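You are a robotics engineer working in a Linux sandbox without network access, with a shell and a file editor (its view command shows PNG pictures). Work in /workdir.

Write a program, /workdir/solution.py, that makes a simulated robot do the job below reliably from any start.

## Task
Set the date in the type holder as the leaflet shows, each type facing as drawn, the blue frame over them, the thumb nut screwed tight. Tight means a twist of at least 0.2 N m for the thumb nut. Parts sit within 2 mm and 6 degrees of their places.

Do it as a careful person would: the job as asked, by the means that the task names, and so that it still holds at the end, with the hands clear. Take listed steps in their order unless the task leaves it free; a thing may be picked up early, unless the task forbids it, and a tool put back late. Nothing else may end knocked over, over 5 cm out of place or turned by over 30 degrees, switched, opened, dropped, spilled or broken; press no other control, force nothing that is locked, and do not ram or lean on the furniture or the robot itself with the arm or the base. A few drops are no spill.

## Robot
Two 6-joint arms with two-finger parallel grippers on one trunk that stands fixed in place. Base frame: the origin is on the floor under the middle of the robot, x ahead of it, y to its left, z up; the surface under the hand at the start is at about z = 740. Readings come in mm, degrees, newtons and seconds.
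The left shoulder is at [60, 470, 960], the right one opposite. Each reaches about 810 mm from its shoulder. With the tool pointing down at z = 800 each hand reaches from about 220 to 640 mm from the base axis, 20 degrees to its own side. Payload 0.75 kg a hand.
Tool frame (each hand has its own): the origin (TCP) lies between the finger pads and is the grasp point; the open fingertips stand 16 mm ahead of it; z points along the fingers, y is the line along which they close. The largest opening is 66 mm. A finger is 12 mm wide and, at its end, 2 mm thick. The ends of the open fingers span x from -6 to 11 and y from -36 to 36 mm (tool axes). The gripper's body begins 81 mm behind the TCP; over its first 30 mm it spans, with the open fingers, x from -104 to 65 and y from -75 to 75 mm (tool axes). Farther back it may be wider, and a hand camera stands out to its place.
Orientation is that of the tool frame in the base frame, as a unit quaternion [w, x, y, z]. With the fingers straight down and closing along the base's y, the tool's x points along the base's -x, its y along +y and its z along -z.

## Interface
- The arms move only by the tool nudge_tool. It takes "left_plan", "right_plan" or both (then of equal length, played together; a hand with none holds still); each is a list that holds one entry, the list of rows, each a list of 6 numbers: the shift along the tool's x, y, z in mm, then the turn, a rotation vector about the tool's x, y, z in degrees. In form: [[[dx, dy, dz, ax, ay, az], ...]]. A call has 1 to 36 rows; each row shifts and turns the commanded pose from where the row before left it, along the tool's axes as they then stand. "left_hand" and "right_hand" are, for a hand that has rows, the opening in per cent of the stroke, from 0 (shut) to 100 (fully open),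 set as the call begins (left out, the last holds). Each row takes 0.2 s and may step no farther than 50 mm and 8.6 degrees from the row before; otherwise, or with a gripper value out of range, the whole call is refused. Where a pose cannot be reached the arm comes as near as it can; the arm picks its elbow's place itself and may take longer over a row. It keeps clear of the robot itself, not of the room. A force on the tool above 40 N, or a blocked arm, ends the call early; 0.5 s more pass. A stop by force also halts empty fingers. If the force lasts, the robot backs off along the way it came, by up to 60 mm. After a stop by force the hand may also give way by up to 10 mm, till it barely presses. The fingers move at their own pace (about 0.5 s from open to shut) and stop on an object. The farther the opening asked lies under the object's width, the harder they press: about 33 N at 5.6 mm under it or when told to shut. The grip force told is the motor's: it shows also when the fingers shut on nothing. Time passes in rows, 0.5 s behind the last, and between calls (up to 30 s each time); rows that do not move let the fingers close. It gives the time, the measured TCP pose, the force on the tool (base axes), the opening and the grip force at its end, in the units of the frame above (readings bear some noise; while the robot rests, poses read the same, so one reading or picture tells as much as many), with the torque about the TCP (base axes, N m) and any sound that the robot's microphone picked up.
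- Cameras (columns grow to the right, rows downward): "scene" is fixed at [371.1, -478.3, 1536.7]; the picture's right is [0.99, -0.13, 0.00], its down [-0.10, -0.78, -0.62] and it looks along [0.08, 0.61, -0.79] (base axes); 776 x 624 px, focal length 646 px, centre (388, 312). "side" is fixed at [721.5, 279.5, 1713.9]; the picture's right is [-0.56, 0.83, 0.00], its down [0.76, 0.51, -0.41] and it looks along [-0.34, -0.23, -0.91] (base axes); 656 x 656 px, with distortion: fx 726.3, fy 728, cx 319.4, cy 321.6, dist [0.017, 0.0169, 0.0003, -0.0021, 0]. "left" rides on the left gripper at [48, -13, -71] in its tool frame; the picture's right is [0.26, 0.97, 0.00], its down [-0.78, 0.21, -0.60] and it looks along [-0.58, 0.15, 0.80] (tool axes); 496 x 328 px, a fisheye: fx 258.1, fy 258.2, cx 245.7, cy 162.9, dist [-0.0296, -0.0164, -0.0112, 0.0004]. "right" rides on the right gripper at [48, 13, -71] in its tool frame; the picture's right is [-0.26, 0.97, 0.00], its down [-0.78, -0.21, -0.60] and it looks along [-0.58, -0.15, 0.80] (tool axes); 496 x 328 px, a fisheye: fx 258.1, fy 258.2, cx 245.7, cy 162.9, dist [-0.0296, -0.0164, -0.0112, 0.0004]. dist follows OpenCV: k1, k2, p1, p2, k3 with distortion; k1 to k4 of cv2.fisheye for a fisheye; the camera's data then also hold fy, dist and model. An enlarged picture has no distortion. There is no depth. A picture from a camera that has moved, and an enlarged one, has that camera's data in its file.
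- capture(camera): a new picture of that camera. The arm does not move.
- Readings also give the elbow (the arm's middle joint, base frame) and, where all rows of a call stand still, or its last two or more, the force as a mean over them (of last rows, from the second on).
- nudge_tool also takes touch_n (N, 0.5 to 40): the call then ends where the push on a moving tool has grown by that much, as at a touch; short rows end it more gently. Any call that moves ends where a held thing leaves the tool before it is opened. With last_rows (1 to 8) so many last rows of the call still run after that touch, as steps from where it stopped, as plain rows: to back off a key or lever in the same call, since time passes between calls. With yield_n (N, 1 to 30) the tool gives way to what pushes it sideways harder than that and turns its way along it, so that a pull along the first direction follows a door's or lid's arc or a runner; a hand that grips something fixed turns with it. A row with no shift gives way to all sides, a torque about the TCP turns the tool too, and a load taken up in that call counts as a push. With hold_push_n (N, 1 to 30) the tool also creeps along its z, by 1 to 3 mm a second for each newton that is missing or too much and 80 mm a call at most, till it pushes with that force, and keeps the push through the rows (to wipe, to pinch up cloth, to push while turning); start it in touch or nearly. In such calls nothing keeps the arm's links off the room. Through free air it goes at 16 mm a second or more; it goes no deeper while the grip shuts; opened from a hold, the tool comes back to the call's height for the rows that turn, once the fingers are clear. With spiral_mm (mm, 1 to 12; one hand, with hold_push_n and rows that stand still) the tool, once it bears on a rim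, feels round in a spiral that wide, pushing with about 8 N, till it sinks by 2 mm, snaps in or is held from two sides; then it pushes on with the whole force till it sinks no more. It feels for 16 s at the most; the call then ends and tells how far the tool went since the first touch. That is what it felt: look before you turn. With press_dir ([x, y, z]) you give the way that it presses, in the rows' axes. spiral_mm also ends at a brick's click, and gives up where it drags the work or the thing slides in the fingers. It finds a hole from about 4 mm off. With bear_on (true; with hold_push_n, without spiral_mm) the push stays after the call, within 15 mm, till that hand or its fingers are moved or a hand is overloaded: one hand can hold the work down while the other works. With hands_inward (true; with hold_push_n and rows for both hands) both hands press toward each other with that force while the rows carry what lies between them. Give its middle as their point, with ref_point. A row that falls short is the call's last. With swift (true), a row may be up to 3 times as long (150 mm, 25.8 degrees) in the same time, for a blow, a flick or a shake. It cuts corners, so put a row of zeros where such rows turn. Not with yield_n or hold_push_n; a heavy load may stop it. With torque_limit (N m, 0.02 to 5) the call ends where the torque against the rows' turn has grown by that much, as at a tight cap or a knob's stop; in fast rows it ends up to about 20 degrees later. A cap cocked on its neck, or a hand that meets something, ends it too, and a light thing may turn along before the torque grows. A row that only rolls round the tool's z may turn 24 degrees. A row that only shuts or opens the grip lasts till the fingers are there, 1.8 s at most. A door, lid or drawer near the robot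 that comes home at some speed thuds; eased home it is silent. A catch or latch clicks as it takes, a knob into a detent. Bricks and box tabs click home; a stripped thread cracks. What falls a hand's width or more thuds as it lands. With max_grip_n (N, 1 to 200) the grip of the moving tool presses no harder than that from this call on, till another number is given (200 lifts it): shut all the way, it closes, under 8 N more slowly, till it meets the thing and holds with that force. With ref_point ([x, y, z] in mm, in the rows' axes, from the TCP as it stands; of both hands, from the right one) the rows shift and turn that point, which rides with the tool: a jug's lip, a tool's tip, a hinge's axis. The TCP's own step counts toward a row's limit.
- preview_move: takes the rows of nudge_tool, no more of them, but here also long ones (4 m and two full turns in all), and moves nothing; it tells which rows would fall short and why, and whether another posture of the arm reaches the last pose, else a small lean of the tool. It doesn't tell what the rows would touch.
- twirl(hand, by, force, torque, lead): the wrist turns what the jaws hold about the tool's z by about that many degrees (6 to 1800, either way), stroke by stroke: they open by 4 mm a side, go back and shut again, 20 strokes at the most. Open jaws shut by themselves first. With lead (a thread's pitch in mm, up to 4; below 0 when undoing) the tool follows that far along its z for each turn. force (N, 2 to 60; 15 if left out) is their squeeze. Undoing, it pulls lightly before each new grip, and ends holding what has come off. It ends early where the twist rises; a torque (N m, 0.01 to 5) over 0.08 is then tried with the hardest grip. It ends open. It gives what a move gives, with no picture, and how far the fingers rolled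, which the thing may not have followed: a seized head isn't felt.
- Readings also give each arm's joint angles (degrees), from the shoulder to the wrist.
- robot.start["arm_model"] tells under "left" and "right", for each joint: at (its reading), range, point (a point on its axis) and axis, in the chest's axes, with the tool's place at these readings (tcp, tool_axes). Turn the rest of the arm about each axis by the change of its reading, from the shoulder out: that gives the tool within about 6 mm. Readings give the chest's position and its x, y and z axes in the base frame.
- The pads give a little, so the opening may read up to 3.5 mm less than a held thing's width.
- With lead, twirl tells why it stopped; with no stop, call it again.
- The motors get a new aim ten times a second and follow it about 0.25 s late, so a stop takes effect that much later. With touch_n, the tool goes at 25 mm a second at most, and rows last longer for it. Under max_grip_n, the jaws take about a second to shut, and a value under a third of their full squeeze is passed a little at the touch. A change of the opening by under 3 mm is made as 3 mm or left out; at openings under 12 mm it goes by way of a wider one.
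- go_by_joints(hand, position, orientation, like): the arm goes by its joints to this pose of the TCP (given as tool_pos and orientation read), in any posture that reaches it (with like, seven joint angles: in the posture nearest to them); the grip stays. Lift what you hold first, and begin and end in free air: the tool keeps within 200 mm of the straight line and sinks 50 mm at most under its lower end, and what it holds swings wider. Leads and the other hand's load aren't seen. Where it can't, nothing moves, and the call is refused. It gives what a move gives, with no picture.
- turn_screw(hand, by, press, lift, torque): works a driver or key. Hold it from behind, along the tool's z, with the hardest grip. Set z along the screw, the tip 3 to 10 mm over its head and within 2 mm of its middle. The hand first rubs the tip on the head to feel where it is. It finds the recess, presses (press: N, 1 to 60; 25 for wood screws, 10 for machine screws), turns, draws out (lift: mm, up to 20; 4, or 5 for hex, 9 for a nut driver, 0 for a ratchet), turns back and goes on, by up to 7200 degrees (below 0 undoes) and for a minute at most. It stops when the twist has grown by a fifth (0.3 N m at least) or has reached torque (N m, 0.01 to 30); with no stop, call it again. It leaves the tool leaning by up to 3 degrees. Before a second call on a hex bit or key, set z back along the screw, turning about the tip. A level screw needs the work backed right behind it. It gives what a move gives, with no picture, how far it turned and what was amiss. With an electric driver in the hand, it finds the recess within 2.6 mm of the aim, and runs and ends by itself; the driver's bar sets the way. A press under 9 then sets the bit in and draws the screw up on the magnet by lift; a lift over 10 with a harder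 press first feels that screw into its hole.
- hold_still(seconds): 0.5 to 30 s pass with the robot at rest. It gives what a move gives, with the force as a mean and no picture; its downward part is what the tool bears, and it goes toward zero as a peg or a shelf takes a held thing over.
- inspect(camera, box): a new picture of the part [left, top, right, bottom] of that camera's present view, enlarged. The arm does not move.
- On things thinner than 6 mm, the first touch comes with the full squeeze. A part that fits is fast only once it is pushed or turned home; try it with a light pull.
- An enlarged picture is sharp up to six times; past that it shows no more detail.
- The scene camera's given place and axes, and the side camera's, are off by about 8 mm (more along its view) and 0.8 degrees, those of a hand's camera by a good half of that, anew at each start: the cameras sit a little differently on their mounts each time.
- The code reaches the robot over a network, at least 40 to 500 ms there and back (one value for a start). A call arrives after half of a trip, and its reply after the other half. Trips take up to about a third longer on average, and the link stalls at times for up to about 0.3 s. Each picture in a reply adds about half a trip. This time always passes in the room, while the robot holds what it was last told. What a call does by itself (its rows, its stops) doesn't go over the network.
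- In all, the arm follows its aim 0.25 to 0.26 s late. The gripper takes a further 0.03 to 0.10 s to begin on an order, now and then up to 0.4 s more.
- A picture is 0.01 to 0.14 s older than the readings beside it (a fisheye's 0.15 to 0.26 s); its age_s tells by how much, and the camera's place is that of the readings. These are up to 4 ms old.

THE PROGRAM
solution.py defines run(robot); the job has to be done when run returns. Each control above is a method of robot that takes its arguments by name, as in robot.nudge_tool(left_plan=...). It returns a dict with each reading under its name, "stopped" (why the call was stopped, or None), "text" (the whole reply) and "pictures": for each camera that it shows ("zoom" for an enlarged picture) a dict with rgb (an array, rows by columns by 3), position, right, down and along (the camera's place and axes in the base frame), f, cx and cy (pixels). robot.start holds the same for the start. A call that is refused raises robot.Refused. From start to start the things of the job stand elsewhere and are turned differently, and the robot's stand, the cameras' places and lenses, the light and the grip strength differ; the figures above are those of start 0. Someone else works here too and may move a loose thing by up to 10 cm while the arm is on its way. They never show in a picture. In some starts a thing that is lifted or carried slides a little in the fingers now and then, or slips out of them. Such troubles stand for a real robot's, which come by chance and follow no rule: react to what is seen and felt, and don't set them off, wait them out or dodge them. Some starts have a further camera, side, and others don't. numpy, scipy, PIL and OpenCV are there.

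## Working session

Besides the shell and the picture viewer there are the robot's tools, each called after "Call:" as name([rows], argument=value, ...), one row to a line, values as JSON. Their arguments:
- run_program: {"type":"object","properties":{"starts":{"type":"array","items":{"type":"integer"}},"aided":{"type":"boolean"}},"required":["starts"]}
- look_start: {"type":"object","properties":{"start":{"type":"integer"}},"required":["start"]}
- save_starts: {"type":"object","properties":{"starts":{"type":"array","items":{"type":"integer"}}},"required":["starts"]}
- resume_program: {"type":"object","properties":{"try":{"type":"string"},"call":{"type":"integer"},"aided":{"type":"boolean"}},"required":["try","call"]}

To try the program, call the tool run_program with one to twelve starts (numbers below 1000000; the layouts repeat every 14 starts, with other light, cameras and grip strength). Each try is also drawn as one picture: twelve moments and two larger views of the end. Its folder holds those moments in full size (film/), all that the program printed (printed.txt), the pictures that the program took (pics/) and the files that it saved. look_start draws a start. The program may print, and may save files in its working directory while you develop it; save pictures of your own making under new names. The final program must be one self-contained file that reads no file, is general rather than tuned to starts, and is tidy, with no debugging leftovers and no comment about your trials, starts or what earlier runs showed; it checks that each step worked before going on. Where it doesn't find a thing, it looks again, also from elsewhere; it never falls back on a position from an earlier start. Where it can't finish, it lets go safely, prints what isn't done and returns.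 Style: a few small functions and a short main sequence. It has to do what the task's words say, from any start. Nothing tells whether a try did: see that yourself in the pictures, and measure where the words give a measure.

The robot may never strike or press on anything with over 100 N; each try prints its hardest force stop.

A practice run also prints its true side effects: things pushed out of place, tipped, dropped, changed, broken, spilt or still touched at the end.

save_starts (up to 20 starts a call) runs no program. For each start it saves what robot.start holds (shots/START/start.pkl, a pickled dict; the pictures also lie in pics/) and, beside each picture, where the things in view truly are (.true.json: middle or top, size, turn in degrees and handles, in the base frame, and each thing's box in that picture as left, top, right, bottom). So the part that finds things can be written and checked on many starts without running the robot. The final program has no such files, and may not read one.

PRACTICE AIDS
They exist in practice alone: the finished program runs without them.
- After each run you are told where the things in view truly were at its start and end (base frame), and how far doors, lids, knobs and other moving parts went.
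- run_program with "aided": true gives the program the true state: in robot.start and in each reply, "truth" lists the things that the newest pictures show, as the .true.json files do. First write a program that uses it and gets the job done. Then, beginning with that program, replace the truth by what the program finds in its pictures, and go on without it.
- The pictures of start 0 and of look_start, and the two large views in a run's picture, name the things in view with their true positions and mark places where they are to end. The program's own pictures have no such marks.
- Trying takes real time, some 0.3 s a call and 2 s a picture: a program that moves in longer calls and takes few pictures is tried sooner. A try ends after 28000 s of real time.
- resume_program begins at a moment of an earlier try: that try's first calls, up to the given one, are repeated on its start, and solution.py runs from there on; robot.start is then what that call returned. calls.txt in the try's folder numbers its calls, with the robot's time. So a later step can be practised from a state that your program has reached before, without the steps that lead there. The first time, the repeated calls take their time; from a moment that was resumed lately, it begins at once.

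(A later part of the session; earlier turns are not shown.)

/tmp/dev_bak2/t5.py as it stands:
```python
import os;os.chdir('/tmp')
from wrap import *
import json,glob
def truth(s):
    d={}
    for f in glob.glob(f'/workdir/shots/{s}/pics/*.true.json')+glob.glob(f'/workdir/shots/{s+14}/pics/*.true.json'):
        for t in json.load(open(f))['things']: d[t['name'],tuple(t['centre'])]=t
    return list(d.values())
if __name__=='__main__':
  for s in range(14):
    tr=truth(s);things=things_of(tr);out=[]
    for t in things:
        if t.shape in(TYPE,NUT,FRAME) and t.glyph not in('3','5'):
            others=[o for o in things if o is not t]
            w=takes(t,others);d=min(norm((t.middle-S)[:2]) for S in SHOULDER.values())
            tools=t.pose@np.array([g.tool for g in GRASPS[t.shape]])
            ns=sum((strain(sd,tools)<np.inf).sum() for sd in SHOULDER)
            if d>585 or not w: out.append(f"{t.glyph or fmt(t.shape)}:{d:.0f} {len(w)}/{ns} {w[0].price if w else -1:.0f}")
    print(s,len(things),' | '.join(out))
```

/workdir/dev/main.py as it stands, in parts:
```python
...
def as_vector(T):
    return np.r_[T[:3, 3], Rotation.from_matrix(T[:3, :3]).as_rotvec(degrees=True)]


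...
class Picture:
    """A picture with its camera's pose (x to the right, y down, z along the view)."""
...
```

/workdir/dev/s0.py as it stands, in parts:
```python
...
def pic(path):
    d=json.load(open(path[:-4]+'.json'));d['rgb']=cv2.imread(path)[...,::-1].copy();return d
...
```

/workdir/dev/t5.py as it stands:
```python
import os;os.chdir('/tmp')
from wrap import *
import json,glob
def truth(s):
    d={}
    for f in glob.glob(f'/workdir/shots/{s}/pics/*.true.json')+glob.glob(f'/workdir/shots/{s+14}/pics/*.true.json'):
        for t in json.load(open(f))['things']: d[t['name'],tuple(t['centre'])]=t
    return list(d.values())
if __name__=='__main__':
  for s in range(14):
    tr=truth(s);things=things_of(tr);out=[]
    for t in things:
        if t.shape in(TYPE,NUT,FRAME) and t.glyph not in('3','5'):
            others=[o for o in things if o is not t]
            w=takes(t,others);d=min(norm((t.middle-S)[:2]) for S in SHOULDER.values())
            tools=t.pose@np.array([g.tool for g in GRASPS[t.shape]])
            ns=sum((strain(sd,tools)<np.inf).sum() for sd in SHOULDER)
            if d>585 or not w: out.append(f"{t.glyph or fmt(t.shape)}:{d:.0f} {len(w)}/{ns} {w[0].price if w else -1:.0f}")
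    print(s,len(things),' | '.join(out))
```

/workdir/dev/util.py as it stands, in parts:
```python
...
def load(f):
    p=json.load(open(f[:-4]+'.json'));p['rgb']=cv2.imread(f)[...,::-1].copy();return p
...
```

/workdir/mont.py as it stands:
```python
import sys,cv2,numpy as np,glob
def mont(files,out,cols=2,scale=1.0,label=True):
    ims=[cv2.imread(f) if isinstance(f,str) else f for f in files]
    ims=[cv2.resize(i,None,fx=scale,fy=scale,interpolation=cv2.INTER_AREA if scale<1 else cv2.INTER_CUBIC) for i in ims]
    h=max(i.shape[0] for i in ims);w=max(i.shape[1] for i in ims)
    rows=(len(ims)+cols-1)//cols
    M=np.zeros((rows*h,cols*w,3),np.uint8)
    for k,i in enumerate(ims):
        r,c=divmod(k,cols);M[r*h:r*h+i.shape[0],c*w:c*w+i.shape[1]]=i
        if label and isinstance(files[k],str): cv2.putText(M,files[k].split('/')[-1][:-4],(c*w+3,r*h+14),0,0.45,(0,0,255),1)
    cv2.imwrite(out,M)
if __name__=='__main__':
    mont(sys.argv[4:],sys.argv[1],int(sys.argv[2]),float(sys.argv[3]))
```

Call:
run_program(starts=[130,131,132,133,134,135,136,137,138,139,140,141])

```text
start 130: the program ran to its end; ended at 903 s after 447 calls; force stops 0; side effects: none; picture: runs/048_start130/film.png
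truly, at the start (base frame, mm): type holder middle [314.0, 31.0, 761.0], turned -69.0 degrees; figure one type middle [392.0, -282.0, 755.0], turned -47.0 degrees; letter kay type middle [316.0, -251.0, 755.0], turned 9.0 degrees; figure two type middle [476.0, -405.0, 755.0], turned -103.0 degrees; figure seven type middle [553.0, 25.0, 755.0], turned 87.0 degrees; figure two type middle [417.0, -102.0, 755.0], turned -111.0 degrees; blue clamp frame middle [482.0, 244.0, 758.0], turned -59.0 degrees; thumb nut middle [604.0, 89.0, 746.0], turned 115.0 degrees; frame rest middle [482.0, 244.0, 748.0], turned -59.0 degrees; figure five type middle [476.0, -176.0, 763.0], turned -90.0 degrees; type board middle [505.0, -245.0, 744.0], turned -90.0 degrees; figure three type middle [534.0, -245.0, 763.0], turned -90.0 degrees; date type leaflet middle [766.0, 39.0, 873.0], turned -82.0 degrees; blue dosing cup middle [515.0, 520.0, 758.0], turned -90.0 degrees; steel hopper middle [625.0, 500.0, 786.0], turned -90.0 degrees
truly, at the end (base frame, mm): type holder middle [308.0, 26.0, 761.0], turned -75.0 degrees; figure one type middle [316.0, -5.0, 767.0], turned -76.0 degrees; letter kay type middle [305.0, 38.0, 767.0], turned -75.0 degrees; figure two type middle [327.0, -49.0, 767.0], turned -75.0 degrees; figure seven type middle [323.0, -31.0, 767.0], turned -75.0 degrees; figure two type middle [311.0, 13.0, 767.0], turned -76.0 degrees; blue clamp frame middle [316.0, -6.0, 768.0], turned -75.0 degrees; thumb nut middle [338.0, -91.0, 776.0], turned 20.0 degrees
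Setback: the part does not sit in its seat.
The date is set, the frame is on and the nut is tight.

start 131: the program ran to its end; ended at 1055 s after 484 calls; force stops 0; side effects: none; picture: runs/048_start131/film.png
truly, at the start (base frame, mm): type holder middle [485.0, 164.0, 761.0], turned -90.0 degrees; figure one type middle [610.0, 65.0, 755.0], turned 34.0 degrees; letter kay type middle [458.0, -165.0, 755.0], turned -150.0 degrees; figure two type middle [345.0, -30.0, 755.0], turned -138.0 degrees; figure seven type middle [562.0, 134.0, 755.0], turned 158.0 degrees; figure two type middle [647.0, -184.0, 755.0], turned 3.0 degrees; blue clamp frame middle [582.0, 358.0, 758.0], turned -104.0 degrees; thumb nut middle [382.0, 151.0, 746.0], turned 63.0 degrees; figure five type middle [526.0, -76.0, 763.0], turned -90.0 degrees; type board middle [555.0, -145.0, 744.0], turned -90.0 degrees; figure three type middle [584.0, -145.0, 763.0], turned -90.0 degrees; frame rest middle [582.0, 358.0, 748.0], turned -104.0 degrees
truly, at the end (base frame, mm): type holder middle [451.0, 184.0, 761.0], turned -95.0 degrees; figure one type middle [448.0, 152.0, 767.0], turned -95.0 degrees; letter kay type middle [452.0, 195.0, 767.0], turned -95.0 degrees; figure two type middle [445.0, 107.0, 767.0], turned -94.0 degrees; figure seven type middle [446.0, 125.0, 767.0], turned -95.0 degrees; figure two type middle [450.0, 171.0, 767.0], turned -94.0 degrees; blue clamp frame middle [449.0, 151.0, 768.0], turned 85.0 degrees; thumb nut middle [441.0, 63.0, 776.0], turned -84.0 degrees
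The date is set, the frame is on and the nut is tight.

start 132: the program ran to its end; ended at 938 s after 485 calls; force stops 0; side effects: none; picture: runs/048_start132/film.png
truly, at the start (base frame, mm): type holder middle [418.0, 153.0, 761.0], turned -178.0 degrees; figure one type middle [438.0, 33.0, 755.0], turned -66.0 degrees; letter kay type middle [297.0, -36.0, 755.0], turned -87.0 degrees; figure two type middle [616.0, -165.0, 755.0], turned -132.0 degrees; figure seven type middle [336.0, -131.0, 755.0], turned -86.0 degrees; figure two type middle [553.0, 19.0, 755.0], turned 106.0 degrees; blue clamp frame middle [440.0, 383.0, 758.0], turned -96.0 degrees; thumb nut middle [512.0, 88.0, 746.0], turned 104.0 degrees; figure five type middle [476.0, -126.0, 763.0], turned -90.0 degrees; frame rest middle [440.0, 383.0, 748.0], turned -96.0 degrees; type board middle [505.0, -195.0, 744.0], turned -90.0 degrees; figure three type middle [534.0, -195.0, 763.0], turned -90.0 degrees; blue dosing cup middle [515.0, 570.0, 758.0], turned -90.0 degrees; blue dosing cup middle [440.0, 615.0, 758.0], turned -90.0 degrees; steel hopper middle [625.0, 550.0, 786.0], turned -90.0 degrees
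truly, at the end (base frame, mm): type holder middle [417.0, 160.0, 761.0], turned 176.0 degrees; figure one type middle [386.0, 162.0, 767.0], turned 176.0 degrees; letter kay type middle [430.0, 159.0, 767.0], turned 177.0 degrees; figure two type middle [404.0, 160.0, 767.0], turned 176.0 degrees; figure seven type middle [359.0, 163.0, 767.0], turned 176.0 degrees; figure two type middle [341.0, 164.0, 767.0], turned 176.0 degrees; blue clamp frame middle [385.0, 161.0, 768.0], turned 177.0 degrees; thumb nut middle [297.0, 167.0, 776.0], turned -51.0 degrees; frame rest middle [440.0, 383.0, 748.0], turned -96.0 degrees
Setback: a part is not where it was.
The date is set, the frame is on and the nut is tight.

start 133: the program ran to its end; ended at 1015 s after 505 calls; force stops 0; side effects: none; picture: runs/048_start133/film.png
truly, at the start (base frame, mm): type holder middle [437.0, -65.0, 761.0], turned 173.0 degrees; figure one type middle [616.0, -64.0, 755.0], turned -126.0 degrees; letter kay type middle [720.0, -342.0, 755.0], turned -102.0 degrees; figure two type middle [417.0, -210.0, 755.0], turned 50.0 degrees; figure seven type middle [542.0, 8.0, 755.0], turned -83.0 degrees; figure two type middle [336.0, -244.0, 755.0], turned 110.0 degrees; blue clamp frame middle [567.0, 224.0, 758.0], turned -115.0 degrees; thumb nut middle [335.0, 135.0, 746.0], turned -64.0 degrees; figure five type middle [526.0, -226.0, 763.0], turned -90.0 degrees; figure three type middle [584.0, -295.0, 763.0], turned -90.0 degrees; type board middle [555.0, -295.0, 744.0], turned -90.0 degrees; frame rest middle [567.0, 224.0, 748.0], turned -115.0 degrees
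truly, at the end (base frame, mm): type holder middle [437.0, -58.0, 761.0], turned 168.0 degrees; figure one type middle [406.0, -52.0, 767.0], turned 168.0 degrees; letter kay type middle [448.0, -61.0, 767.0], turned 169.0 degrees; figure two type middle [424.0, -55.0, 767.0], turned 168.0 degrees; figure seven type middle [379.0, -46.0, 767.0], turned 168.0 degrees; figure two type middle [361.0, -43.0, 767.0], turned 168.0 degrees; blue clamp frame middle [405.0, -53.0, 768.0], turned -12.0 degrees; thumb nut middle [319.0, -34.0, 776.0], turned -50.0 degrees
Setback: the right arm was stopped: stopped in row 6 (right hand): the held thing left the tool; the commanded pose is now the measured one.
The date is set, the frame is on and the nut is tight.

start 134: the program ran to its end; ended at 1045 s after 556 calls; force stops 0; side effects: none; picture: runs/048_start134/film.png
truly, at the start (base frame, mm): type holder middle [396.0, 106.0, 761.0], turned 49.0 degrees; figure one type middle [381.0, -76.0, 755.0], turned -99.0 degrees; letter kay type middle [594.0, -41.0, 755.0], turned 102.0 degrees; figure two type middle [306.0, -313.0, 755.0], turned 60.0 degrees; figure seven type middle [626.0, -163.0, 755.0], turned 73.0 degrees; figure two type middle [332.0, -100.0, 755.0], turned 51.0 degrees; blue clamp frame middle [504.0, 365.0, 758.0], turned -79.0 degrees; thumb nut middle [598.0, 171.0, 746.0], turned -5.0 degrees; figure five type middle [476.0, -176.0, 763.0], turned -90.0 degrees; frame rest middle [504.0, 365.0, 748.0], turned -79.0 degrees; type board middle [505.0, -245.0, 744.0], turned -90.0 degrees; figure three type middle [534.0, -245.0, 763.0], turned -90.0 degrees; blue dosing cup middle [515.0, 520.0, 758.0], turned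 -90.0 degrees; blue dosing cup middle [440.0, 565.0, 758.0], turned -90.0 degrees; steel hopper middle [625.0, 500.0, 786.0], turned -90.0 degrees
truly, at the end (base frame, mm): type holder middle [389.0, 112.0, 761.0], turned 56.0 degrees; figure one type middle [406.0, 138.0, 767.0], turned 56.0 degrees; letter kay type middle [383.0, 102.0, 767.0], turned 56.0 degrees; figure two type middle [396.0, 122.0, 767.0], turned 56.0 degrees; figure seven type middle [422.0, 160.0, 767.0], turned 56.0 degrees; figure two type middle [432.0, 175.0, 767.0], turned 56.0 degrees; blue clamp frame middle [408.0, 138.0, 768.0], turned -125.0 degrees; thumb nut middle [457.0, 211.0, 776.0], turned 100.0 degrees; figure five type middle [476.0, -176.0, 763.0], turned -90.0 degrees
Setback: a part is not where it was.
The date is set, the frame is on and the nut is tight.

start 135: the program ran to its end; ended at 1055 s after 570 calls; force stops 0; side effects: none; picture: runs/048_start135/film.png
truly, at the start (base frame, mm): type holder middle [364.0, 33.0, 761.0], turned -38.0 degrees; figure one type middle [378.0, -284.0, 755.0], turned -28.0 degrees; letter kay type middle [380.0, -160.0, 755.0], turned 104.0 degrees; figure two type middle [556.0, -165.0, 748.0], turned 50.0 degrees; figure seven type middle [690.0, -238.0, 755.0], turned 144.0 degrees; figure two type middle [575.0, -102.0, 755.0], turned 98.0 degrees; blue clamp frame middle [476.0, 260.0, 758.0], turned -62.0 degrees; thumb nut middle [566.0, 74.0, 746.0], turned 131.0 degrees; figure five type middle [488.0, -207.0, 763.0], turned -91.0 degrees; frame rest middle [476.0, 260.0, 748.0], turned -62.0 degrees; type board middle [516.0, -276.0, 744.0], turned -91.0 degrees; figure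 three type middle [545.0, -276.0, 763.0], turned -91.0 degrees
truly, at the end (base frame, mm): type holder middle [361.0, 29.0, 761.0], turned -41.0 degrees; figure one type middle [385.0, 9.0, 767.0], turned -41.0 degrees; letter kay type middle [352.0, 37.0, 767.0], turned -41.0 degrees; figure two type middle [371.0, 21.0, 767.0], turned -41.0 degrees; figure seven type middle [405.0, -9.0, 767.0], turned -41.0 degrees; figure two type middle [419.0, -21.0, 767.0], turned -41.0 degrees; blue clamp frame middle [386.0, 8.0, 768.0], turned 139.0 degrees; thumb nut middle [452.0, -50.0, 776.0], turned 150.0 degrees; frame rest middle [476.0, 260.0, 748.0], turned -62.0 degrees
The date is set, the frame is on and the nut is tight.

start 136: the program ran to its end; ended at 935 s after 440 calls; force stops 0; side effects: none; picture: runs/048_start136/film.png
truly, at the start (base frame, mm): type holder middle [418.0, 161.0, 761.0], turned -179.0 degrees; figure one type middle [410.0, -216.0, 755.0], turned -26.0 degrees; letter kay type middle [611.0, -264.0, 755.0], turned 32.0 degrees; figure two type middle [391.0, 65.0, 755.0], turned 106.0 degrees; figure seven type middle [474.0, -290.0, 755.0], turned -112.0 degrees; figure two type middle [289.0, -66.0, 755.0], turned -143.0 degrees; blue clamp frame middle [536.0, 398.0, 758.0], turned -77.0 degrees; thumb nut middle [440.0, 47.0, 746.0], turned -106.0 degrees; figure five type middle [476.0, -76.0, 763.0], turned -90.0 degrees; type board middle [505.0, -145.0, 744.0], turned -90.0 degrees; figure three type middle [534.0, -145.0, 763.0], turned -90.0 degrees; frame rest middle [536.0, 398.0, 748.0], turned -77.0 degrees
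truly, at the end (base frame, mm): type holder middle [415.0, 175.0, 761.0], turned 170.0 degrees; figure one type middle [384.0, 180.0, 767.0], turned 170.0 degrees; letter kay type middle [427.0, 173.0, 767.0], turned 170.0 degrees; figure two type middle [339.0, 188.0, 767.0], turned 170.0 degrees; figure seven type middle [358.0, 184.0, 767.0], turned 170.0 degrees; figure two type middle [403.0, 177.0, 767.0], turned 170.0 degrees; blue clamp frame middle [383.0, 181.0, 768.0], turned -10.0 degrees; thumb nut middle [297.0, 195.0, 776.0], turned 5.0 degrees
The date is set, the frame is on and the nut is tight.

start 137: the program ran to its end; ended at 1444 s after 712 calls; force stops 0; side effects: none; picture: runs/048_start137/film.png
truly, at the start (base frame, mm): type holder middle [560.0, 44.0, 761.0], turned -13.0 degrees; figure one type middle [614.0, -46.0, 755.0], turned 31.0 degrees; letter kay type middle [435.0, -98.0, 755.0], turned -99.0 degrees; figure two type middle [473.0, -401.0, 755.0], turned 85.0 degrees; figure seven type middle [415.0, -235.0, 755.0], turned 119.0 degrees; figure two type middle [762.0, -324.0, 755.0], turned 146.0 degrees; blue clamp frame middle [609.0, 291.0, 758.0], turned -108.0 degrees; thumb nut middle [414.0, 241.0, 746.0], turned 116.0 degrees; figure five type middle [576.0, -226.0, 763.0], turned -90.0 degrees; type board middle [605.0, -295.0, 744.0], turned -90.0 degrees; figure three type middle [634.0, -295.0, 763.0], turned -90.0 degrees; frame rest middle [609.0, 291.0, 748.0], turned -108.0 degrees
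truly, at the end (base frame, mm): type holder middle [433.0, 162.0, 761.0], turned 14.0 degrees; figure one type middle [463.0, 170.0, 767.0], turned 14.0 degrees; letter kay type middle [421.0, 159.0, 767.0], turned 14.0 degrees; figure two type middle [508.0, 181.0, 767.0], turned 14.0 degrees; figure seven type middle [490.0, 176.0, 767.0], turned 14.0 degrees; figure two type middle [445.0, 166.0, 767.0], turned 14.0 degrees; blue clamp frame middle [465.0, 170.0, 768.0], turned -166.0 degrees; thumb nut middle [550.0, 191.0, 776.0], turned -36.0 degrees
Setback: a part is not where it was.
Setback: the left arm was stopped: stopped in row 8 (left hand): the held thing left the tool; the commanded pose is now the measured one.
The date is set, the frame is on and the nut is tight.

start 138: the program ran to its end; ended at 1010 s after 515 calls; force stops 0; side effects: none; picture: runs/048_start138/film.png
truly, at the start (base frame, mm): type holder middle [415.0, 31.0, 761.0], turned -158.0 degrees; figure one type middle [493.0, -136.0, 755.0], turned -7.0 degrees; letter kay type middle [396.0, -213.0, 755.0], turned -149.0 degrees; figure two type middle [664.0, -353.0, 755.0], turned 86.0 degrees; figure seven type middle [329.0, -255.0, 755.0], turned -103.0 degrees; figure two type middle [615.0, 28.0, 755.0], turned -117.0 degrees; blue clamp frame middle [611.0, 197.0, 758.0], turned -81.0 degrees; thumb nut middle [480.0, 219.0, 746.0], turned 110.0 degrees; figure five type middle [526.0, -226.0, 763.0], turned -90.0 degrees; type board middle [555.0, -295.0, 744.0], turned -90.0 degrees; figure three type middle [584.0, -295.0, 763.0], turned -90.0 degrees
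truly, at the end (base frame, mm): type holder middle [413.0, 37.0, 761.0], turned -163.0 degrees; figure one type middle [383.0, 28.0, 767.0], turned -163.0 degrees; letter kay type middle [425.0, 41.0, 767.0], turned -163.0 degrees; figure two type middle [401.0, 33.0, 767.0], turned -163.0 degrees; figure seven type middle [358.0, 20.0, 767.0], turned -163.0 degrees; figure two type middle [340.0, 14.0, 767.0], turned -163.0 degrees; blue clamp frame middle [383.0, 27.0, 768.0], turned -163.0 degrees; thumb nut middle [298.0, 1.0, 776.0], turned 120.0 degrees
Setback: a part is not where it was.
The date is set, the frame is on and the nut is tight.

start 139: the program ran to its end; ended at 2242 s after 1114 calls; force stops 0; side effects: none; picture: runs/048_start139/film.png
truly, at the start (base frame, mm): type holder middle [441.0, -80.0, 761.0], turned 7.0 degrees; figure one type middle [487.0, -427.0, 755.0], turned -7.0 degrees; letter kay type middle [290.0, -452.0, 755.0], turned 126.0 degrees; figure two type middle [378.0, -166.0, 755.0], turned 11.0 degrees; figure seven type middle [620.0, -132.0, 755.0], turned -26.0 degrees; figure two type middle [462.0, -160.0, 755.0], turned -139.0 degrees; blue clamp frame middle [568.0, 164.0, 758.0], turned -118.0 degrees; thumb nut middle [448.0, 263.0, 746.0], turned -135.0 degrees; figure five type middle [476.0, -226.0, 763.0], turned -90.0 degrees; figure three type middle [534.0, -295.0, 763.0], turned -90.0 degrees; type board middle [505.0, -295.0, 744.0], turned -90.0 degrees; frame rest middle [568.0, 164.0, 748.0], turned -118.0 degrees
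truly, at the end (base frame, mm): type holder middle [441.0, -80.0, 761.0], turned 7.0 degrees; figure one type middle [473.0, -76.0, 767.0], turned 7.0 degrees; letter kay type middle [353.0, -306.0, 755.0], turned 64.0 degrees; figure two type middle [454.0, -78.0, 767.0], turned 7.0 degrees; figure seven type middle [499.0, -72.0, 767.0], turned 7.0 degrees; figure two type middle [518.0, -70.0, 767.0], turned 7.0 degrees; blue clamp frame middle [568.0, 164.0, 758.0], turned -118.0 degrees; thumb nut middle [448.0, 263.0, 746.0], turned -135.0 degrees; figure five type middle [476.0, -226.0, 763.0], turned -90.0 degrees
Setback: the fingers did not close on the part as planned.
Setback: the fingers did not close on the part as planned.
Setback: the fingers did not close on the part as planned.
Setback: the fingers did not close on the part as planned.
Setback: the fingers did not close on the part as planned.
Setback: the fingers did not close on the part as planned.
Setback: the fingers did not close on the part as planned.
Setback: a part is not where it was.
Setback: the fingers did not close on the part as planned.
Setback: the fingers did not close on the part as planned.
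Setback: the fingers did not close on the part as planned.
Setback: the fingers did not close on the part as planned.
Setback: the fingers did not close on the part as planned.
Setback: the fingers did not close on the part as planned.
Setback: the fingers did not close on the part as planned.
Setback: the fingers did not close on the part as planned.
Setback: the fingers did not close on the part as planned.
Setback: the fingers did not close on the part as planned.
Setback: the fingers did not close on the part as planned.
Setback: the fingers did not close on the part as planned.
Setback: the fingers did not close on the part as planned.
Setback: the fingers did not close on the part as planned.
Setback: the fingers did not close on the part as planned.
Not done: type K, frame, thumb nut

start 140: the program ran to its end; ended at 1373 s after 602 calls; force stops 0; side effects: none; picture: runs/048_start140/film.png
truly, at the start (base frame, mm): type holder middle [415.0, 55.0, 761.0], turned 174.0 degrees; figure one type middle [605.0, -212.0, 755.0], turned -118.0 degrees; letter kay type middle [422.0, -40.0, 755.0], turned 62.0 degrees; figure two type middle [591.0, -92.0, 755.0], turned 170.0 degrees; figure seven type middle [472.0, 137.0, 755.0], turned 54.0 degrees; figure two type middle [335.0, -227.0, 755.0], turned -83.0 degrees; blue clamp frame middle [455.0, 361.0, 758.0], turned -74.0 degrees; thumb nut middle [604.0, 59.0, 746.0], turned -75.0 degrees; frame rest middle [455.0, 361.0, 748.0], turned -74.0 degrees; figure five type middle [476.0, -76.0, 763.0], turned -90.0 degrees; blue dosing cup middle [515.0, 620.0, 758.0], turned -90.0 degrees; type board middle [505.0, -145.0, 744.0], turned -90.0 degrees; steel hopper middle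 [625.0, 600.0, 786.0], turned -90.0 degrees; figure three type middle [534.0, -145.0, 763.0], turned -90.0 degrees; date type leaflet middle [784.0, 116.0, 873.0], turned -76.0 degrees; blue dosing cup middle [440.0, 665.0, 758.0], turned -90.0 degrees
truly, at the end (base frame, mm): type holder middle [414.0, 63.0, 761.0], turned 167.0 degrees; figure one type middle [384.0, 70.0, 767.0], turned 168.0 degrees; letter kay type middle [426.0, 61.0, 767.0], turned 168.0 degrees; figure two type middle [402.0, 66.0, 767.0], turned 168.0 degrees; figure seven type middle [357.0, 76.0, 767.0], turned 168.0 degrees; figure two type middle [339.0, 80.0, 767.0], turned 168.0 degrees; blue clamp frame middle [383.0, 69.0, 768.0], turned 168.0 degrees; thumb nut middle [296.0, 89.0, 776.0], turned 120.0 degrees; frame rest middle [455.0, 361.0, 748.0], turned -74.0 degrees
Setback: the left arm was stopped: stopped in row 29 (left hand): the held thing left the tool; the commanded pose is now the measured one.
Setback: the left arm was stopped: stopped in row 24 (left hand): the held thing left the tool; the commanded pose is now the measured one.
The date is set, the frame is on and the nut is tight.

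start 141: the program ran to its end; ended at 1194 s after 511 calls; force stops 0; side effects: none; picture: runs/048_start141/film.png
truly, at the start (base frame, mm): type holder middle [341.0, 176.0, 761.0], turned 75.0 degrees; figure one type middle [517.0, -346.0, 748.0], turned 115.0 degrees; letter kay type middle [692.0, -298.0, 755.0], turned 157.0 degrees; figure two type middle [348.0, -372.0, 755.0], turned 0.0 degrees; figure seven type middle [435.0, -176.0, 760.0], turned -122.0 degrees; figure two type middle [291.0, -31.0, 755.0], turned -166.0 degrees; blue clamp frame middle [507.0, 304.0, 758.0], turned -86.0 degrees; thumb nut middle [540.0, 108.0, 746.0], turned -6.0 degrees; figure five type middle [481.0, -154.0, 763.0], turned -102.0 degrees; figure three type middle [524.0, -233.0, 763.0], turned -102.0 degrees; type board middle [496.0, -227.0, 744.0], turned -102.0 degrees; date type leaflet middle [719.0, -41.0, 873.0], turned -88.0 degrees; frame rest middle [507.0, 304.0, 748.0], turned -86.0 degrees
truly, at the end (base frame, mm): type holder middle [337.0, 178.0, 761.0], turned 78.0 degrees; figure one type middle [343.0, 209.0, 767.0], turned 78.0 degrees; letter kay type middle [335.0, 166.0, 767.0], turned 78.0 degrees; figure two type middle [340.0, 191.0, 767.0], turned 79.0 degrees; figure seven type middle [349.0, 235.0, 767.0], turned 78.0 degrees; figure two type middle [352.0, 254.0, 767.0], turned 78.0 degrees; blue clamp frame middle [344.0, 211.0, 768.0], turned -102.0 degrees; thumb nut middle [361.0, 296.0, 776.0], turned -115.0 degrees
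The date is set, the frame is on and the nut is tight.
```

```bash
cd /workdir; grep "MOVE\|FAILED\|grip \|calibrate" runs/048_start139/log.txt | cut -c1-170 | head -90
```

```text
[2] calibrate left 1.00
[6] calibrate right 0.92
[30] MOVE 0 fit TYPE 2 [ 455.3 -168.6  754.5] right 16.66 10.00 19.30 [44.5  0.  12.   0.   0.   0. ]
[45] grip 27.20 19.30 [ 3.  -0.2  5.8 -0.   0.9 -0. ]
[45] FAILED the fingers did not close on the part as planned
[73] MOVE 0 fit TYPE 2 [ 458.4 -168.7  754.5] right 41.07 20.00 19.30 [44.5  0.  12.   0.   0.   0. ]
[84] grip 27.20 19.30 [-0.6 -0.6 -0.4  0.1 -0.2 -0. ]
[84] FAILED the fingers did not close on the part as planned
[112] MOVE 0 fit TYPE 2 [ 461.4 -172.   754.5] right 41.66 10.00 19.30 [44.5  0.  12.   0.   0.   0. ]
[127] grip 19.30 19.30 [-1.2 -0.7 -3.6  0.  -0.4  0.1]
[159] MOVE 1 set_down TYPE 7 [ 614.3 -139.5  754.5] right 56.20 30.00 15.40 [ 630. -300.  740.    0.    0.  -20.]
[172] grip 15.50 15.40 [-1.5 -0.1 -0.7  0.5 -0.1 -0. ]
[184] MOVE 1 fit TYPE 7 [ 633.8 -307.7  754.5] right 31.37 10.00 19.30 [26.  0. 12.  0.  0.  0.]
[196] grip 27.20 19.30 [-0.7 -0.1 -1.   0.2 -0.3 -0.2]
[196] FAILED the fingers did not close on the part as planned
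[226] MOVE 1 fit TYPE 7 [ 622.8 -308.9  754.5] right 34.51 10.00 19.30 [26.  0. 12.  0.  0.  0.]
[240] grip 27.20 19.30 [-2.6  1.5  4.3 -0.3 -0.5  0.2]
[240] FAILED the fingers did not close on the part as planned
[270] MOVE 1 fit TYPE 7 [ 627.5 -307.9  754.5] right 41.71 20.00 19.30 [26.  0. 12.  0.  0.  0.]
[282] grip 27.20 19.30 [ 0.2 -0.   1.   0.  -0.1 -0.1]
[282] FAILED the fingers did not close on the part as planned
[312] MOVE 1 fit TYPE 7 [ 629.4 -311.7  754.5] right 48.14 20.00 19.30 [26.  0. 12.  0.  0.  0.]
[327] grip 19.30 19.30 [ 5.1 -0.5 -3.6  0.2  0.5  0.2]
[353] MOVE 2 fit TYPE 1 [ 481.  -439.1  754.5] right 14.85 0.00 19.30 [-1.1  0.  12.   0.   0.   0. ]
[367] grip 27.20 19.30 [ 0.3  0.   1.1  0.  -0.2  0.3]
[367] FAILED the fingers did not close on the part as planned
[393] MOVE 2 fit TYPE 1 [ 482.7 -439.4  754.5] right 29.09 10.00 19.30 [-1.1  0.  12.   0.   0.   0. ]
[409] grip 27.20 19.30 [ 1.5 -3.8  4.1 -0.   0.4  0.5]
[409] FAILED the fingers did not close on the part as planned
[435] MOVE 2 fit TYPE 1 [ 483.9 -447.5  754.5] right 39.85 0.00 19.30 [-1.1  0.  12.   0.   0.   0. ]
[450] grip 19.30 19.30 [-2.  -2.  -2.6 -0.2 -0.3  0.3]
[480] MOVE 3 fit TYPE 2 [ 370.7 -174.6  754.5] right 19.05 0.00 19.30 [-19.6   0.   12.    0.    0.    0. ]
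[485] FAILED a part is not where it was
[507] MOVE 3 fit TYPE 2 [ 336.2 -224.3  754.5] right 35.89 0.00 19.30 [-19.6   0.   12.    0.    0.    0. ]
[523] grip 19.30 19.30 [ 2.  -0.2 -2.7  0.2  0.4 -0.5]
[550] MOVE 4 fit TYPE K [ 282.3 -464.6  754.5] right 46.57 20.00 19.30 [-44.6   0.   12.    0.    0.    0. ]
[562] grip 26.80 19.30 [ 0.1  0.7 -0.5 -0.3 -0.3 -0.7]
[562] FAILED the fingers did not close on the part as planned
[586] MOVE 4 fit TYPE K [ 288.1 -458.4  754.5] right 38.83 10.00 19.30 [-44.6   0.   12.    0.    0.    0. ]
[601] grip 27.20 19.30 [-0.   0.3  0.  -0.2 -0.1 -0.2]
[601] FAILED the fingers did not close on the part as planned
[625] MOVE 4 fit TYPE K [ 285.4 -461.6  754.5] right 46.56 10.00 19.30 [-44.6   0.   12.    0.    0.    0. ]
[638] grip 27.20 19.30 [-0.4  0.8  1.3 -0.2 -0.4 -0.2]
[638] FAILED the fingers did not close on the part as planned
[662] MOVE 4 fit TYPE K [ 286.3 -458.4  754.5] right 55.87 20.00 19.30 [-44.6   0.   12.    0.    0.    0. ]
[674] grip 27.20 19.30 [-0.1 -0.1  0.7 -0.1 -0.3 -0.4]
[674] FAILED the fingers did not close on the part as planned
[698] MOVE 4 fit TYPE K [ 290.1 -456.2  754.5] right 62.31 10.00 19.30 [-44.6   0.   12.    0.    0.    0. ]
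[709] grip 27.20 19.30 [-1.9 -0.5 -0.7 -0.1 -0.3 -0.8]
[709] FAILED the fingers did not close on the part as planned
[733] MOVE 4 fit TYPE K [ 292.3 -452.8  754.5] right 63.52 10.00 19.30 [-44.6   0.   12.    0.    0.    0. ]
[744] grip 27.40 19.30 [-0.   1.  -0.2  0.1 -0.  -0.2]
[744] FAILED the fingers did not close on the part as planned
[768] MOVE 4 fit TYPE K [ 291.8 -453.6  754.5] right 68.55 20.00 19.30 [-44.6   0.   12.    0.    0.    0. ]
[779] grip 27.20 19.30 [-0.3  0.1 -0.7 -0.3 -0.3  0.3]
[779] FAILED the fingers did not close on the part as planned
[803] MOVE 4 fit TYPE K [ 291.5 -454.1  754.5] right 81.37 20.00 19.30 [-44.6   0.   12.    0.    0.    0. ]
[813] grip 27.20 19.30 [ 0.2  0.1  1.   0.  -0.   0.1]
[813] FAILED the fingers did not close on the part as planned
[837] MOVE 4 fit TYPE K [ 293.6 -450.5  754.5] right 87.28 10.00 19.30 [-44.6   0.   12.    0.    0.    0. ]
[850] grip 27.20 19.30 [ 0.2  0.1  0.6  0.2  0.3 -0.5]
[850] FAILED the fingers did not close on the part as planned
[874] MOVE 4 fit TYPE K [ 296.3 -448.7  754.5] right 87.65 10.00 19.30 [-44.6   0.   12.    0.    0.    0. ]
[887] grip 27.20 19.30 [-0.4  1.2 -1.4 -0.1 -0.  -0.2]
[887] FAILED the fingers did not close on the part as planned
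[911] MOVE 4 fit TYPE K [ 294.3 -449.7  754.5] right 89.99 20.00 19.30 [-44.6   0.   12.    0.    0.    0. ]
[924] grip 27.20 19.30 [-0.1 -0.4 -0.8  0.3 -0.  -0. ]
[924] FAILED the fingers did not close on the part as planned
[949] MOVE 4 set_down TYPE K [ 292.1 -452.3  754.5] right 23.33 30.00 19.30 [ 330. -320.  740.    0.    0.  100.]
[961] grip 27.20 19.30 [-0.4  0.2  0.   0.3 -0.3  0.3]
[961] FAILED the fingers did not close on the part as planned
[986] MOVE 4 set_down TYPE K [ 290.  -452.6  754.5] right 25.35 30.00 15.40 [ 330. -320.  740.    0.    0.   60.]
[996] grip 15.70 15.40 [ 0.5 -0.4 -0.9  0.  -0.4  0.1]
[1014] MOVE 4 fit TYPE K [ 339.3 -312.8  754.5] right 1.20 0.00 19.30 [-44.6   0.   12.    0.    0.    0. ]
[1029] grip 27.20 19.30 [-1.2 -0.4 -1.4  0.1  0.  -0.5]
[1029] FAILED the fingers did not close on the part as planned
[1053] MOVE 4 fit TYPE K [ 343.  -313.9  754.5] right 17.01 0.00 19.30 [-44.6   0.   12.    0.    0.    0. ]
[1069] grip 24.10 19.30 [ 0.5 -0.3 -2.1 -0.  -0.  -0.4]
[1069] FAILED the fingers did not close on the part as planned
[1094] MOVE 4 fit TYPE K [ 345.1 -313.9  754.5] right 22.50 10.00 19.30 [-44.6   0.   12.    0.    0.    0. ]
[1108] grip 27.20 19.30 [ 0.1  0.9  2.5 -0.3  0.2 -0.1]
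[1108] FAILED the fingers did not close on the part as planned
```

```bash
cd /workdir; grep -h calibrate runs/0[34]*/log.txt | awk '{print $4}' | sort | uniq -c; ls runs/048_start139/pics | head -24 | tr '\n' ' '; sed -n '/^\[30\] MOVE/,/^\[45\] FAILED/p' runs/048_start139/log.txt | cut -c1-170; sed -n 60,206p dev/p2_vision.py
```

```text
      2 0.85
      1 0.91
      1 0.92
      1 0.95
      2 0.96
      2 0.97
      1 0.98
     37 0.99
     63 1.00
000_left.json 000_left.png 000_right.json 000_right.png 000_scene.json 000_scene.png 000_side.json 000_side.png 002_zoom.json 002_zoom.png 007_zoom.json 007_zoom.png 011_scene.json 011_scene.png 012_zoom.json 012_zoom.png 013_zoom.json 013_zoom.png 014_zoom.json 014_zoom.png 016_zoom.json 016_zoom.png 017_zoom.json 017_zoom.png [30] MOVE 0 fit TYPE 2 [ 455.3 -168.6  754.5] right 16.66 10.00 19.30 [44.5  0.  12.   0.   0.   0. ]
[33] sight 15 right TYPE 0.89 gap 41.90 in tool [-10.    1.5 101.3] moved [ 2.3  3.  -1.1  0.   0.   0.5]
[35] sight 16 right TYPE 0.96 gap 41.90 in tool [-4.5  1.6 57.8] moved [-0.  -0.6  0.9  0.   0.  -0.3]
[39] sight 17 right TYPE 0.85 gap 34.00 in tool [-3.1  0.5 37. ] moved [-0.5 -0.1 -0.1 -0.  -0.   0.1]
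[45] grip 27.20 19.30 [ 3.  -0.2  5.8 -0.   0.9 -0. ]
[45] FAILED the fingers did not close on the part as planned
    points, ways = shape.seen_from(carry(inv(pose), [picture.eye])[0])
    world = carry(pose, points)
    pixels = picture.pixels(world)
    tangent = picture.pixels(world + 0.1 * ways @ pose[:3, :3].T) - pixels
    keep = picture.shows(pixels) & (norm(tangent) > 0.015 * picture.scale(world))
    for thing in blockers:
        keep[keep] = ~thing.hides(world[keep], picture.eye)
    return points[keep], pixels[keep], unit(tangent[keep])[:, ::-1] * [-1, 1]


def nearest_edges(picture, pixels, normals, reach):
    """How far along each normal the picture has a clear edge (nan for none)."""
    step = max(0.5, reach / 16)
    offsets = np.arange(-reach - step, reach + 1.5 * step, step)
    lines = pixels[:, None] + offsets[:, None] * normals[:, None]
    profile = sum(sample(picture.tone, lines + k * normals[:, None, ::-1] * [-1, 1]) for k in (-1.5, 0, 1.5)) / 3
    slope = norm(profile[:, 2:] - profile[:, :-2]) / (2 * step)
    before, peak, after, offsets = slope[:, :-2], slope[:, 1:-1], slope[:, 2:], offsets[2:-2]
    merit = np.sqrt(peak) * np.exp(-1.5 * (offsets / reach) ** 2) * ((peak >= before) & (peak > after) & (peak > 2.5))
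    best = np.arange(len(pixels)), merit.argmax(1)
    fine = (before - after)[best] / (2 * np.minimum((before - 2 * peak + after)[best], -1e-6))
    return np.where(merit[best] > 0, offsets[best[1]] + step * np.clip(fine, -1, 1), np.nan)


# How far the six numbers of a pose may be off: as they like, with the tilt known, with the whole turn known.
FREE, LEVEL, PARALLEL = (30, 30, 30, 10, 10, 10), (30, 30, 30, 0.04, 0.04, 10), (30, 30, 30, 0.1, 0.1, 0.1)
NUDGES = np.array([as_pose(v) for v in 0.01 * np.eye(6)])


def fit_edges(picture, shape, pose, blockers, reach, trust=FREE, prior=None):
    """Moves the shape till its edges lie on those of the picture, searching that many pixels wide at first.

    The trust is put in the prior pose, or else the given one. Returns the pose and the share of the edges found.
    """
    first, prior, stiff = pose, pose if prior is None else prior, 1 / np.square(trust)
    for width in np.r_[np.geomspace(reach, 2.5, 6), 2.0, 2.0]:
        points, pixels, normals = outline(picture, shape, pose, blockers)
        if len(points) < 20:
            return first, 0.0
        miss = nearest_edges(picture, pixels, normals, width)
        J = ((picture.pixels(carry(pose @ NUDGES, points)) - pixels) * normals).sum(2).T[np.isfinite(miss)] / 0.01
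        miss, step = miss[np.isfinite(miss)], np.zeros(6)
        for _ in range(6):
            weighted = J.T / (1 + ((miss - J @ step) / (0.25 * width)) ** 2)
            step = np.linalg.solve(weighted @ J + np.diag(stiff), weighted @ miss - stiff * as_vector(inv(prior) @ pose))
        pose = pose @ as_pose(step)
    return pose, np.sum(np.abs(miss - J @ step) < 1.3) / len(points)


def edge_maps(picture, shrink, pad):
    """For each of eight directions, where the shrunken picture has an edge across it."""
    small = cv2.resize(picture.tone, None, fx=1 / shrink, fy=1 / shrink, interpolation=cv2.INTER_AREA)
    gx, gy = cv2.Sobel(small, -1, 1, 0) / 8, cv2.Sobel(small, -1, 0, 1) / 8
    maps = []
    for a in np.arange(8) * np.pi / 8:
        across, slant = norm(gx * np.cos(a) + gy * np.sin(a)), norm(gy * np.cos(a) - gx * np.sin(a))
        edge = np.clip(across - 2 * slant, 0, 8).astype(np.float32)
        maps.append(np.pad(cv2.GaussianBlur(edge, (0, 0), 1.2) - cv2.GaussianBlur(edge, (0, 0), 6), pad))
    return np.array(maps)


def slide_onto_edges(picture, shape, poses, span, blockers=(), keep=3, grain=0.6):
    """Slides each pose up to span mm across the view; returns those that then match the picture's edges best."""
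    middle = carry(poses[0], [shape.middle])[0]
    shrink = float(np.clip(picture.scale(middle) * grain, 1, 8))
    n = int(span * picture.scale(middle) / shrink) + 1
    maps, ranked = edge_maps(picture, shrink, n), []
    for pose in poses:
        points, pixels, normals = (a[::2] for a in outline(picture, shape, pose, blockers))
        if len(points) < 10:
            continue
        bins = np.round(np.arctan2(normals[:, 1], normals[:, 0]) * 8 / np.pi).astype(int) % 8
        cells = np.minimum(((pixels + 0.5) / shrink).astype(int), np.array(maps.shape[:0:-1]) - 2 * n - 1)
        score = sum(maps[k, v:v + 2 * n + 1, u:u + 2 * n + 1] for k, (u, v) in zip(bins, cells))
        v, u = np.unravel_index(score.argmax(), score.shape)
        ranked.append((score[v, u] / np.sqrt(len(points)), pose, points, pixels + shrink * np.array([u - n, v - n])))
    ranked.sort(key=lambda entry: -entry[0])
    return [pose_for_pixels(picture, *entry[1:]) for entry in ranked[:keep]], shrink


def pose_for_pixels(picture, pose, points, pixels):
    """The pose near the given one that puts the points at those pixels."""
    for _ in range(3):
        now = picture.pixels(carry(pose, points))
        J = (picture.pixels(carry(pose @ NUDGES, points)) - now).reshape(6, -1).T / 0.01
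        pose = pose @ as_pose(np.linalg.solve(J.T @ J + np.diag([0.01] * 3 + [5.0] * 3), J.T @ (pixels - now).ravel()))
    return pose


def fits(picture, shape, poses, span, blockers=(), keep=3, grain=0.6, trust=FREE, prior=None):
    """Poses near these that fit the picture, each with the share of its edges that were found, the best first."""
    starts, shrink = slide_onto_edges(picture, shape, poses, span, blockers, keep, grain)
    results = [fit_edges(picture, shape, start, blockers, 3 * shrink + 2, trust, prior) for start in starts]
    return sorted(results, key=lambda fit: -fit[1]) or [(poses[0], 0.0)]


def locate(picture, shape, pose, span, blockers, trust=FREE):
    """Finds a resting shape within about span mm and a few degrees of a pose; returns as fit_edges does."""
    anchor = [np.vstack([outline(picture, shape, pose)[0], shape.middle]).mean(0)]
    middle = carry(pose, anchor)[0]

    def change(fit):
        return np.r_[carry(fit[0], anchor)[0] - middle, as_vector(fit[0] @ inv(pose))[3:]]

    twists = range(-8, 9, 2) if shape.radius > 50 else (-10, 0, 10)
    poses = [shift(*unit(middle - picture.eye) * depth) @ about(middle, turn(z=a)) @ pose
             for depth in np.linspace(-0.7, 0.7, 5) * span for a in twists]
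    found, places = fits(picture, shape, poses, span, blockers, 3 if span < 10 else 6, trust=trust, prior=pose), []
    for step in map(change, found[:] if span >= 10 else ()):  # a long slide distorts the view, so it only points the way
        place = picture.on_level(picture.pixels(middle + step[:3]), middle[2])
        if len(places) < 3 and all(norm(place - other) > 6 for other in places):
            places.append(place)
            guess = shift(*place - middle) @ about(middle, turn(z=step[5])) @ pose
            found.append(locate(picture, shape, guess, 9, blockers, trust))
    return max(found, key=lambda fit: fit[1] - np.sum(np.square(change(fit) / (120, 120, 40, 25, 25, 80))))


def glyph_template(strokes):
    image = np.zeros((76, 56), np.float32)
    cv2.polylines(image, [np.round(np.array(s) * 4 + [27.5, 37.5]).astype(np.int32) for s in strokes], False, 1.0, 10)
    return cv2.GaussianBlur(image, (0, 0), 1.5)


TEMPLATES = {glyph: glyph_template(strokes) for glyph, strokes in GLYPHS.items()}


def read_glyph(picture, pose, blockers=()):
    """The glyph on a type (None if it can't be read), and its pose turned so that the glyph stands along +y."""
    x, y = np.meshgrid((np.arange(56) - 27.5) / 4, (np.arange(76) - 37.5) / 4)
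    face = carry(pose, np.c_[x.ravel(), y.ravel(), np.full(x.size, 29.8)])
    pixels = picture.pixels(face)
    if unit(picture.eye - face.mean(0)) @ pose[:3, 2] < 0.3 or not picture.shows(pixels, 0).all():
        return None, pose
    shown = np.ones(x.size, bool)
    for thing in blockers:
        shown &= ~thing.hides(face, picture.eye)
    if shown.mean() < 0.7:
        return None, pose
    dark = -sample(picture.tone[..., 0], pixels.reshape(76, 56, 2)).ravel()[shown]
    matches = sorted(((np.corrcoef(dark, template.ravel()[::way][shown])[0, 1], glyph, way)
                      for glyph, template in TEMPLATES.items() for way in (1, -1)), reverse=True)
    match, glyph, way = matches[0]
    if not match > max(0.6, matches[1][0] + 0.06):
        return None, pose
    return glyph, pose @ turn(z=90 - 90 * way)
```

```bash
cd /workdir; grep calibrate runs/0[34]*/log.txt | awk '$4<0.98' | cut -c1-80; cd dev; cat > /tmp/c.py <<'E'
from s0 import *
import json
def cal_inputs(d):
    out=[]
    zs=sorted(glob.glob(d+'/pics/00*_zoom.png'))[:2]
    for side,z in zip(('left','right'),zs):
        out.append((side,Picture(pic(z))))
    return out
st=pickle.load(open('/workdir/shots/0/start.pkl','rb'))
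MOUNT={}
for side in SHOULDER:
    a=Arm.__new__(Arm);a.side=side;a.reply=st;MOUNT[side]=inv(a.reading)@Picture(st['pictures'][side]).pose
def prep(d,side,P):
    W=Picture(pic(d+f'/pics/000_{side}.png'))
    # the zoom camera: same place, turned
    P=Picture(P if isinstance(P,dict) else P,None) if isinstance(P,dict) else P
    return P
if __name__=='__main__':
  for side in SHOULDER: print(side,as_vector(MOUNT[side]))
  d='/workdir/runs/048_start139'
  for z in ('002','007'): print(open(d+f'/pics/{z}_zoom.json').read())
E
./py /tmp/c.py; cd ..; python3 mont.py v/a.png 2 1.5 runs/048_start139/pics/002_zoom.png runs/048_start139/pics/007_zoom.png runs/048_start139/o017_sight.jpg runs/048_start139/o016_sight.jpg
```

```text
runs/037_start65/log.txt:[15] calibrate left 0.95
runs/040_start100/log.txt:[6] calibrate right 0.96
runs/042_start114/log.txt:[6] calibrate right 0.85
runs/043_start73/log.txt:[2] calibrate left 0.97
runs/043_start85/log.txt:[6] calibrate right 0.97
runs/048_start138/log.txt:[2] calibrate left 0.91
runs/048_start139/log.txt:[6] calibrate right 0.92
runs/048_start141/log.txt:[2] calibrate left 0.85
runs/048_start141/log.txt:[6] calibrate right 0.96
left [ 48.6 -12.5 -70.4 -31.2 -24.1  72.5]
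right [ 48.   12.7 -71.5 -25.7 -33.4 100.9]
{"position": [233.5, 61.3, 1132.3], "right": [-0.2525, 0.9674, 0.0171], "down": [0.7822, 0.1937, 0.5922], "along": [0.5696, 0.1629, -0.8056], "f": 357.6, "cx": 250.8, "cy": 295.4, "age_s": 0.176}
{"position": [309.0, -205.1, 1118.4], "right": [0.2544, 0.9669, -0.0185], "down": [0.785, -0.1953, 0.5879], "along": [0.5648, -0.164, -0.8087], "f": 362.4, "cx": 248.3, "cy": 295.2, "age_s": 0.187}
```

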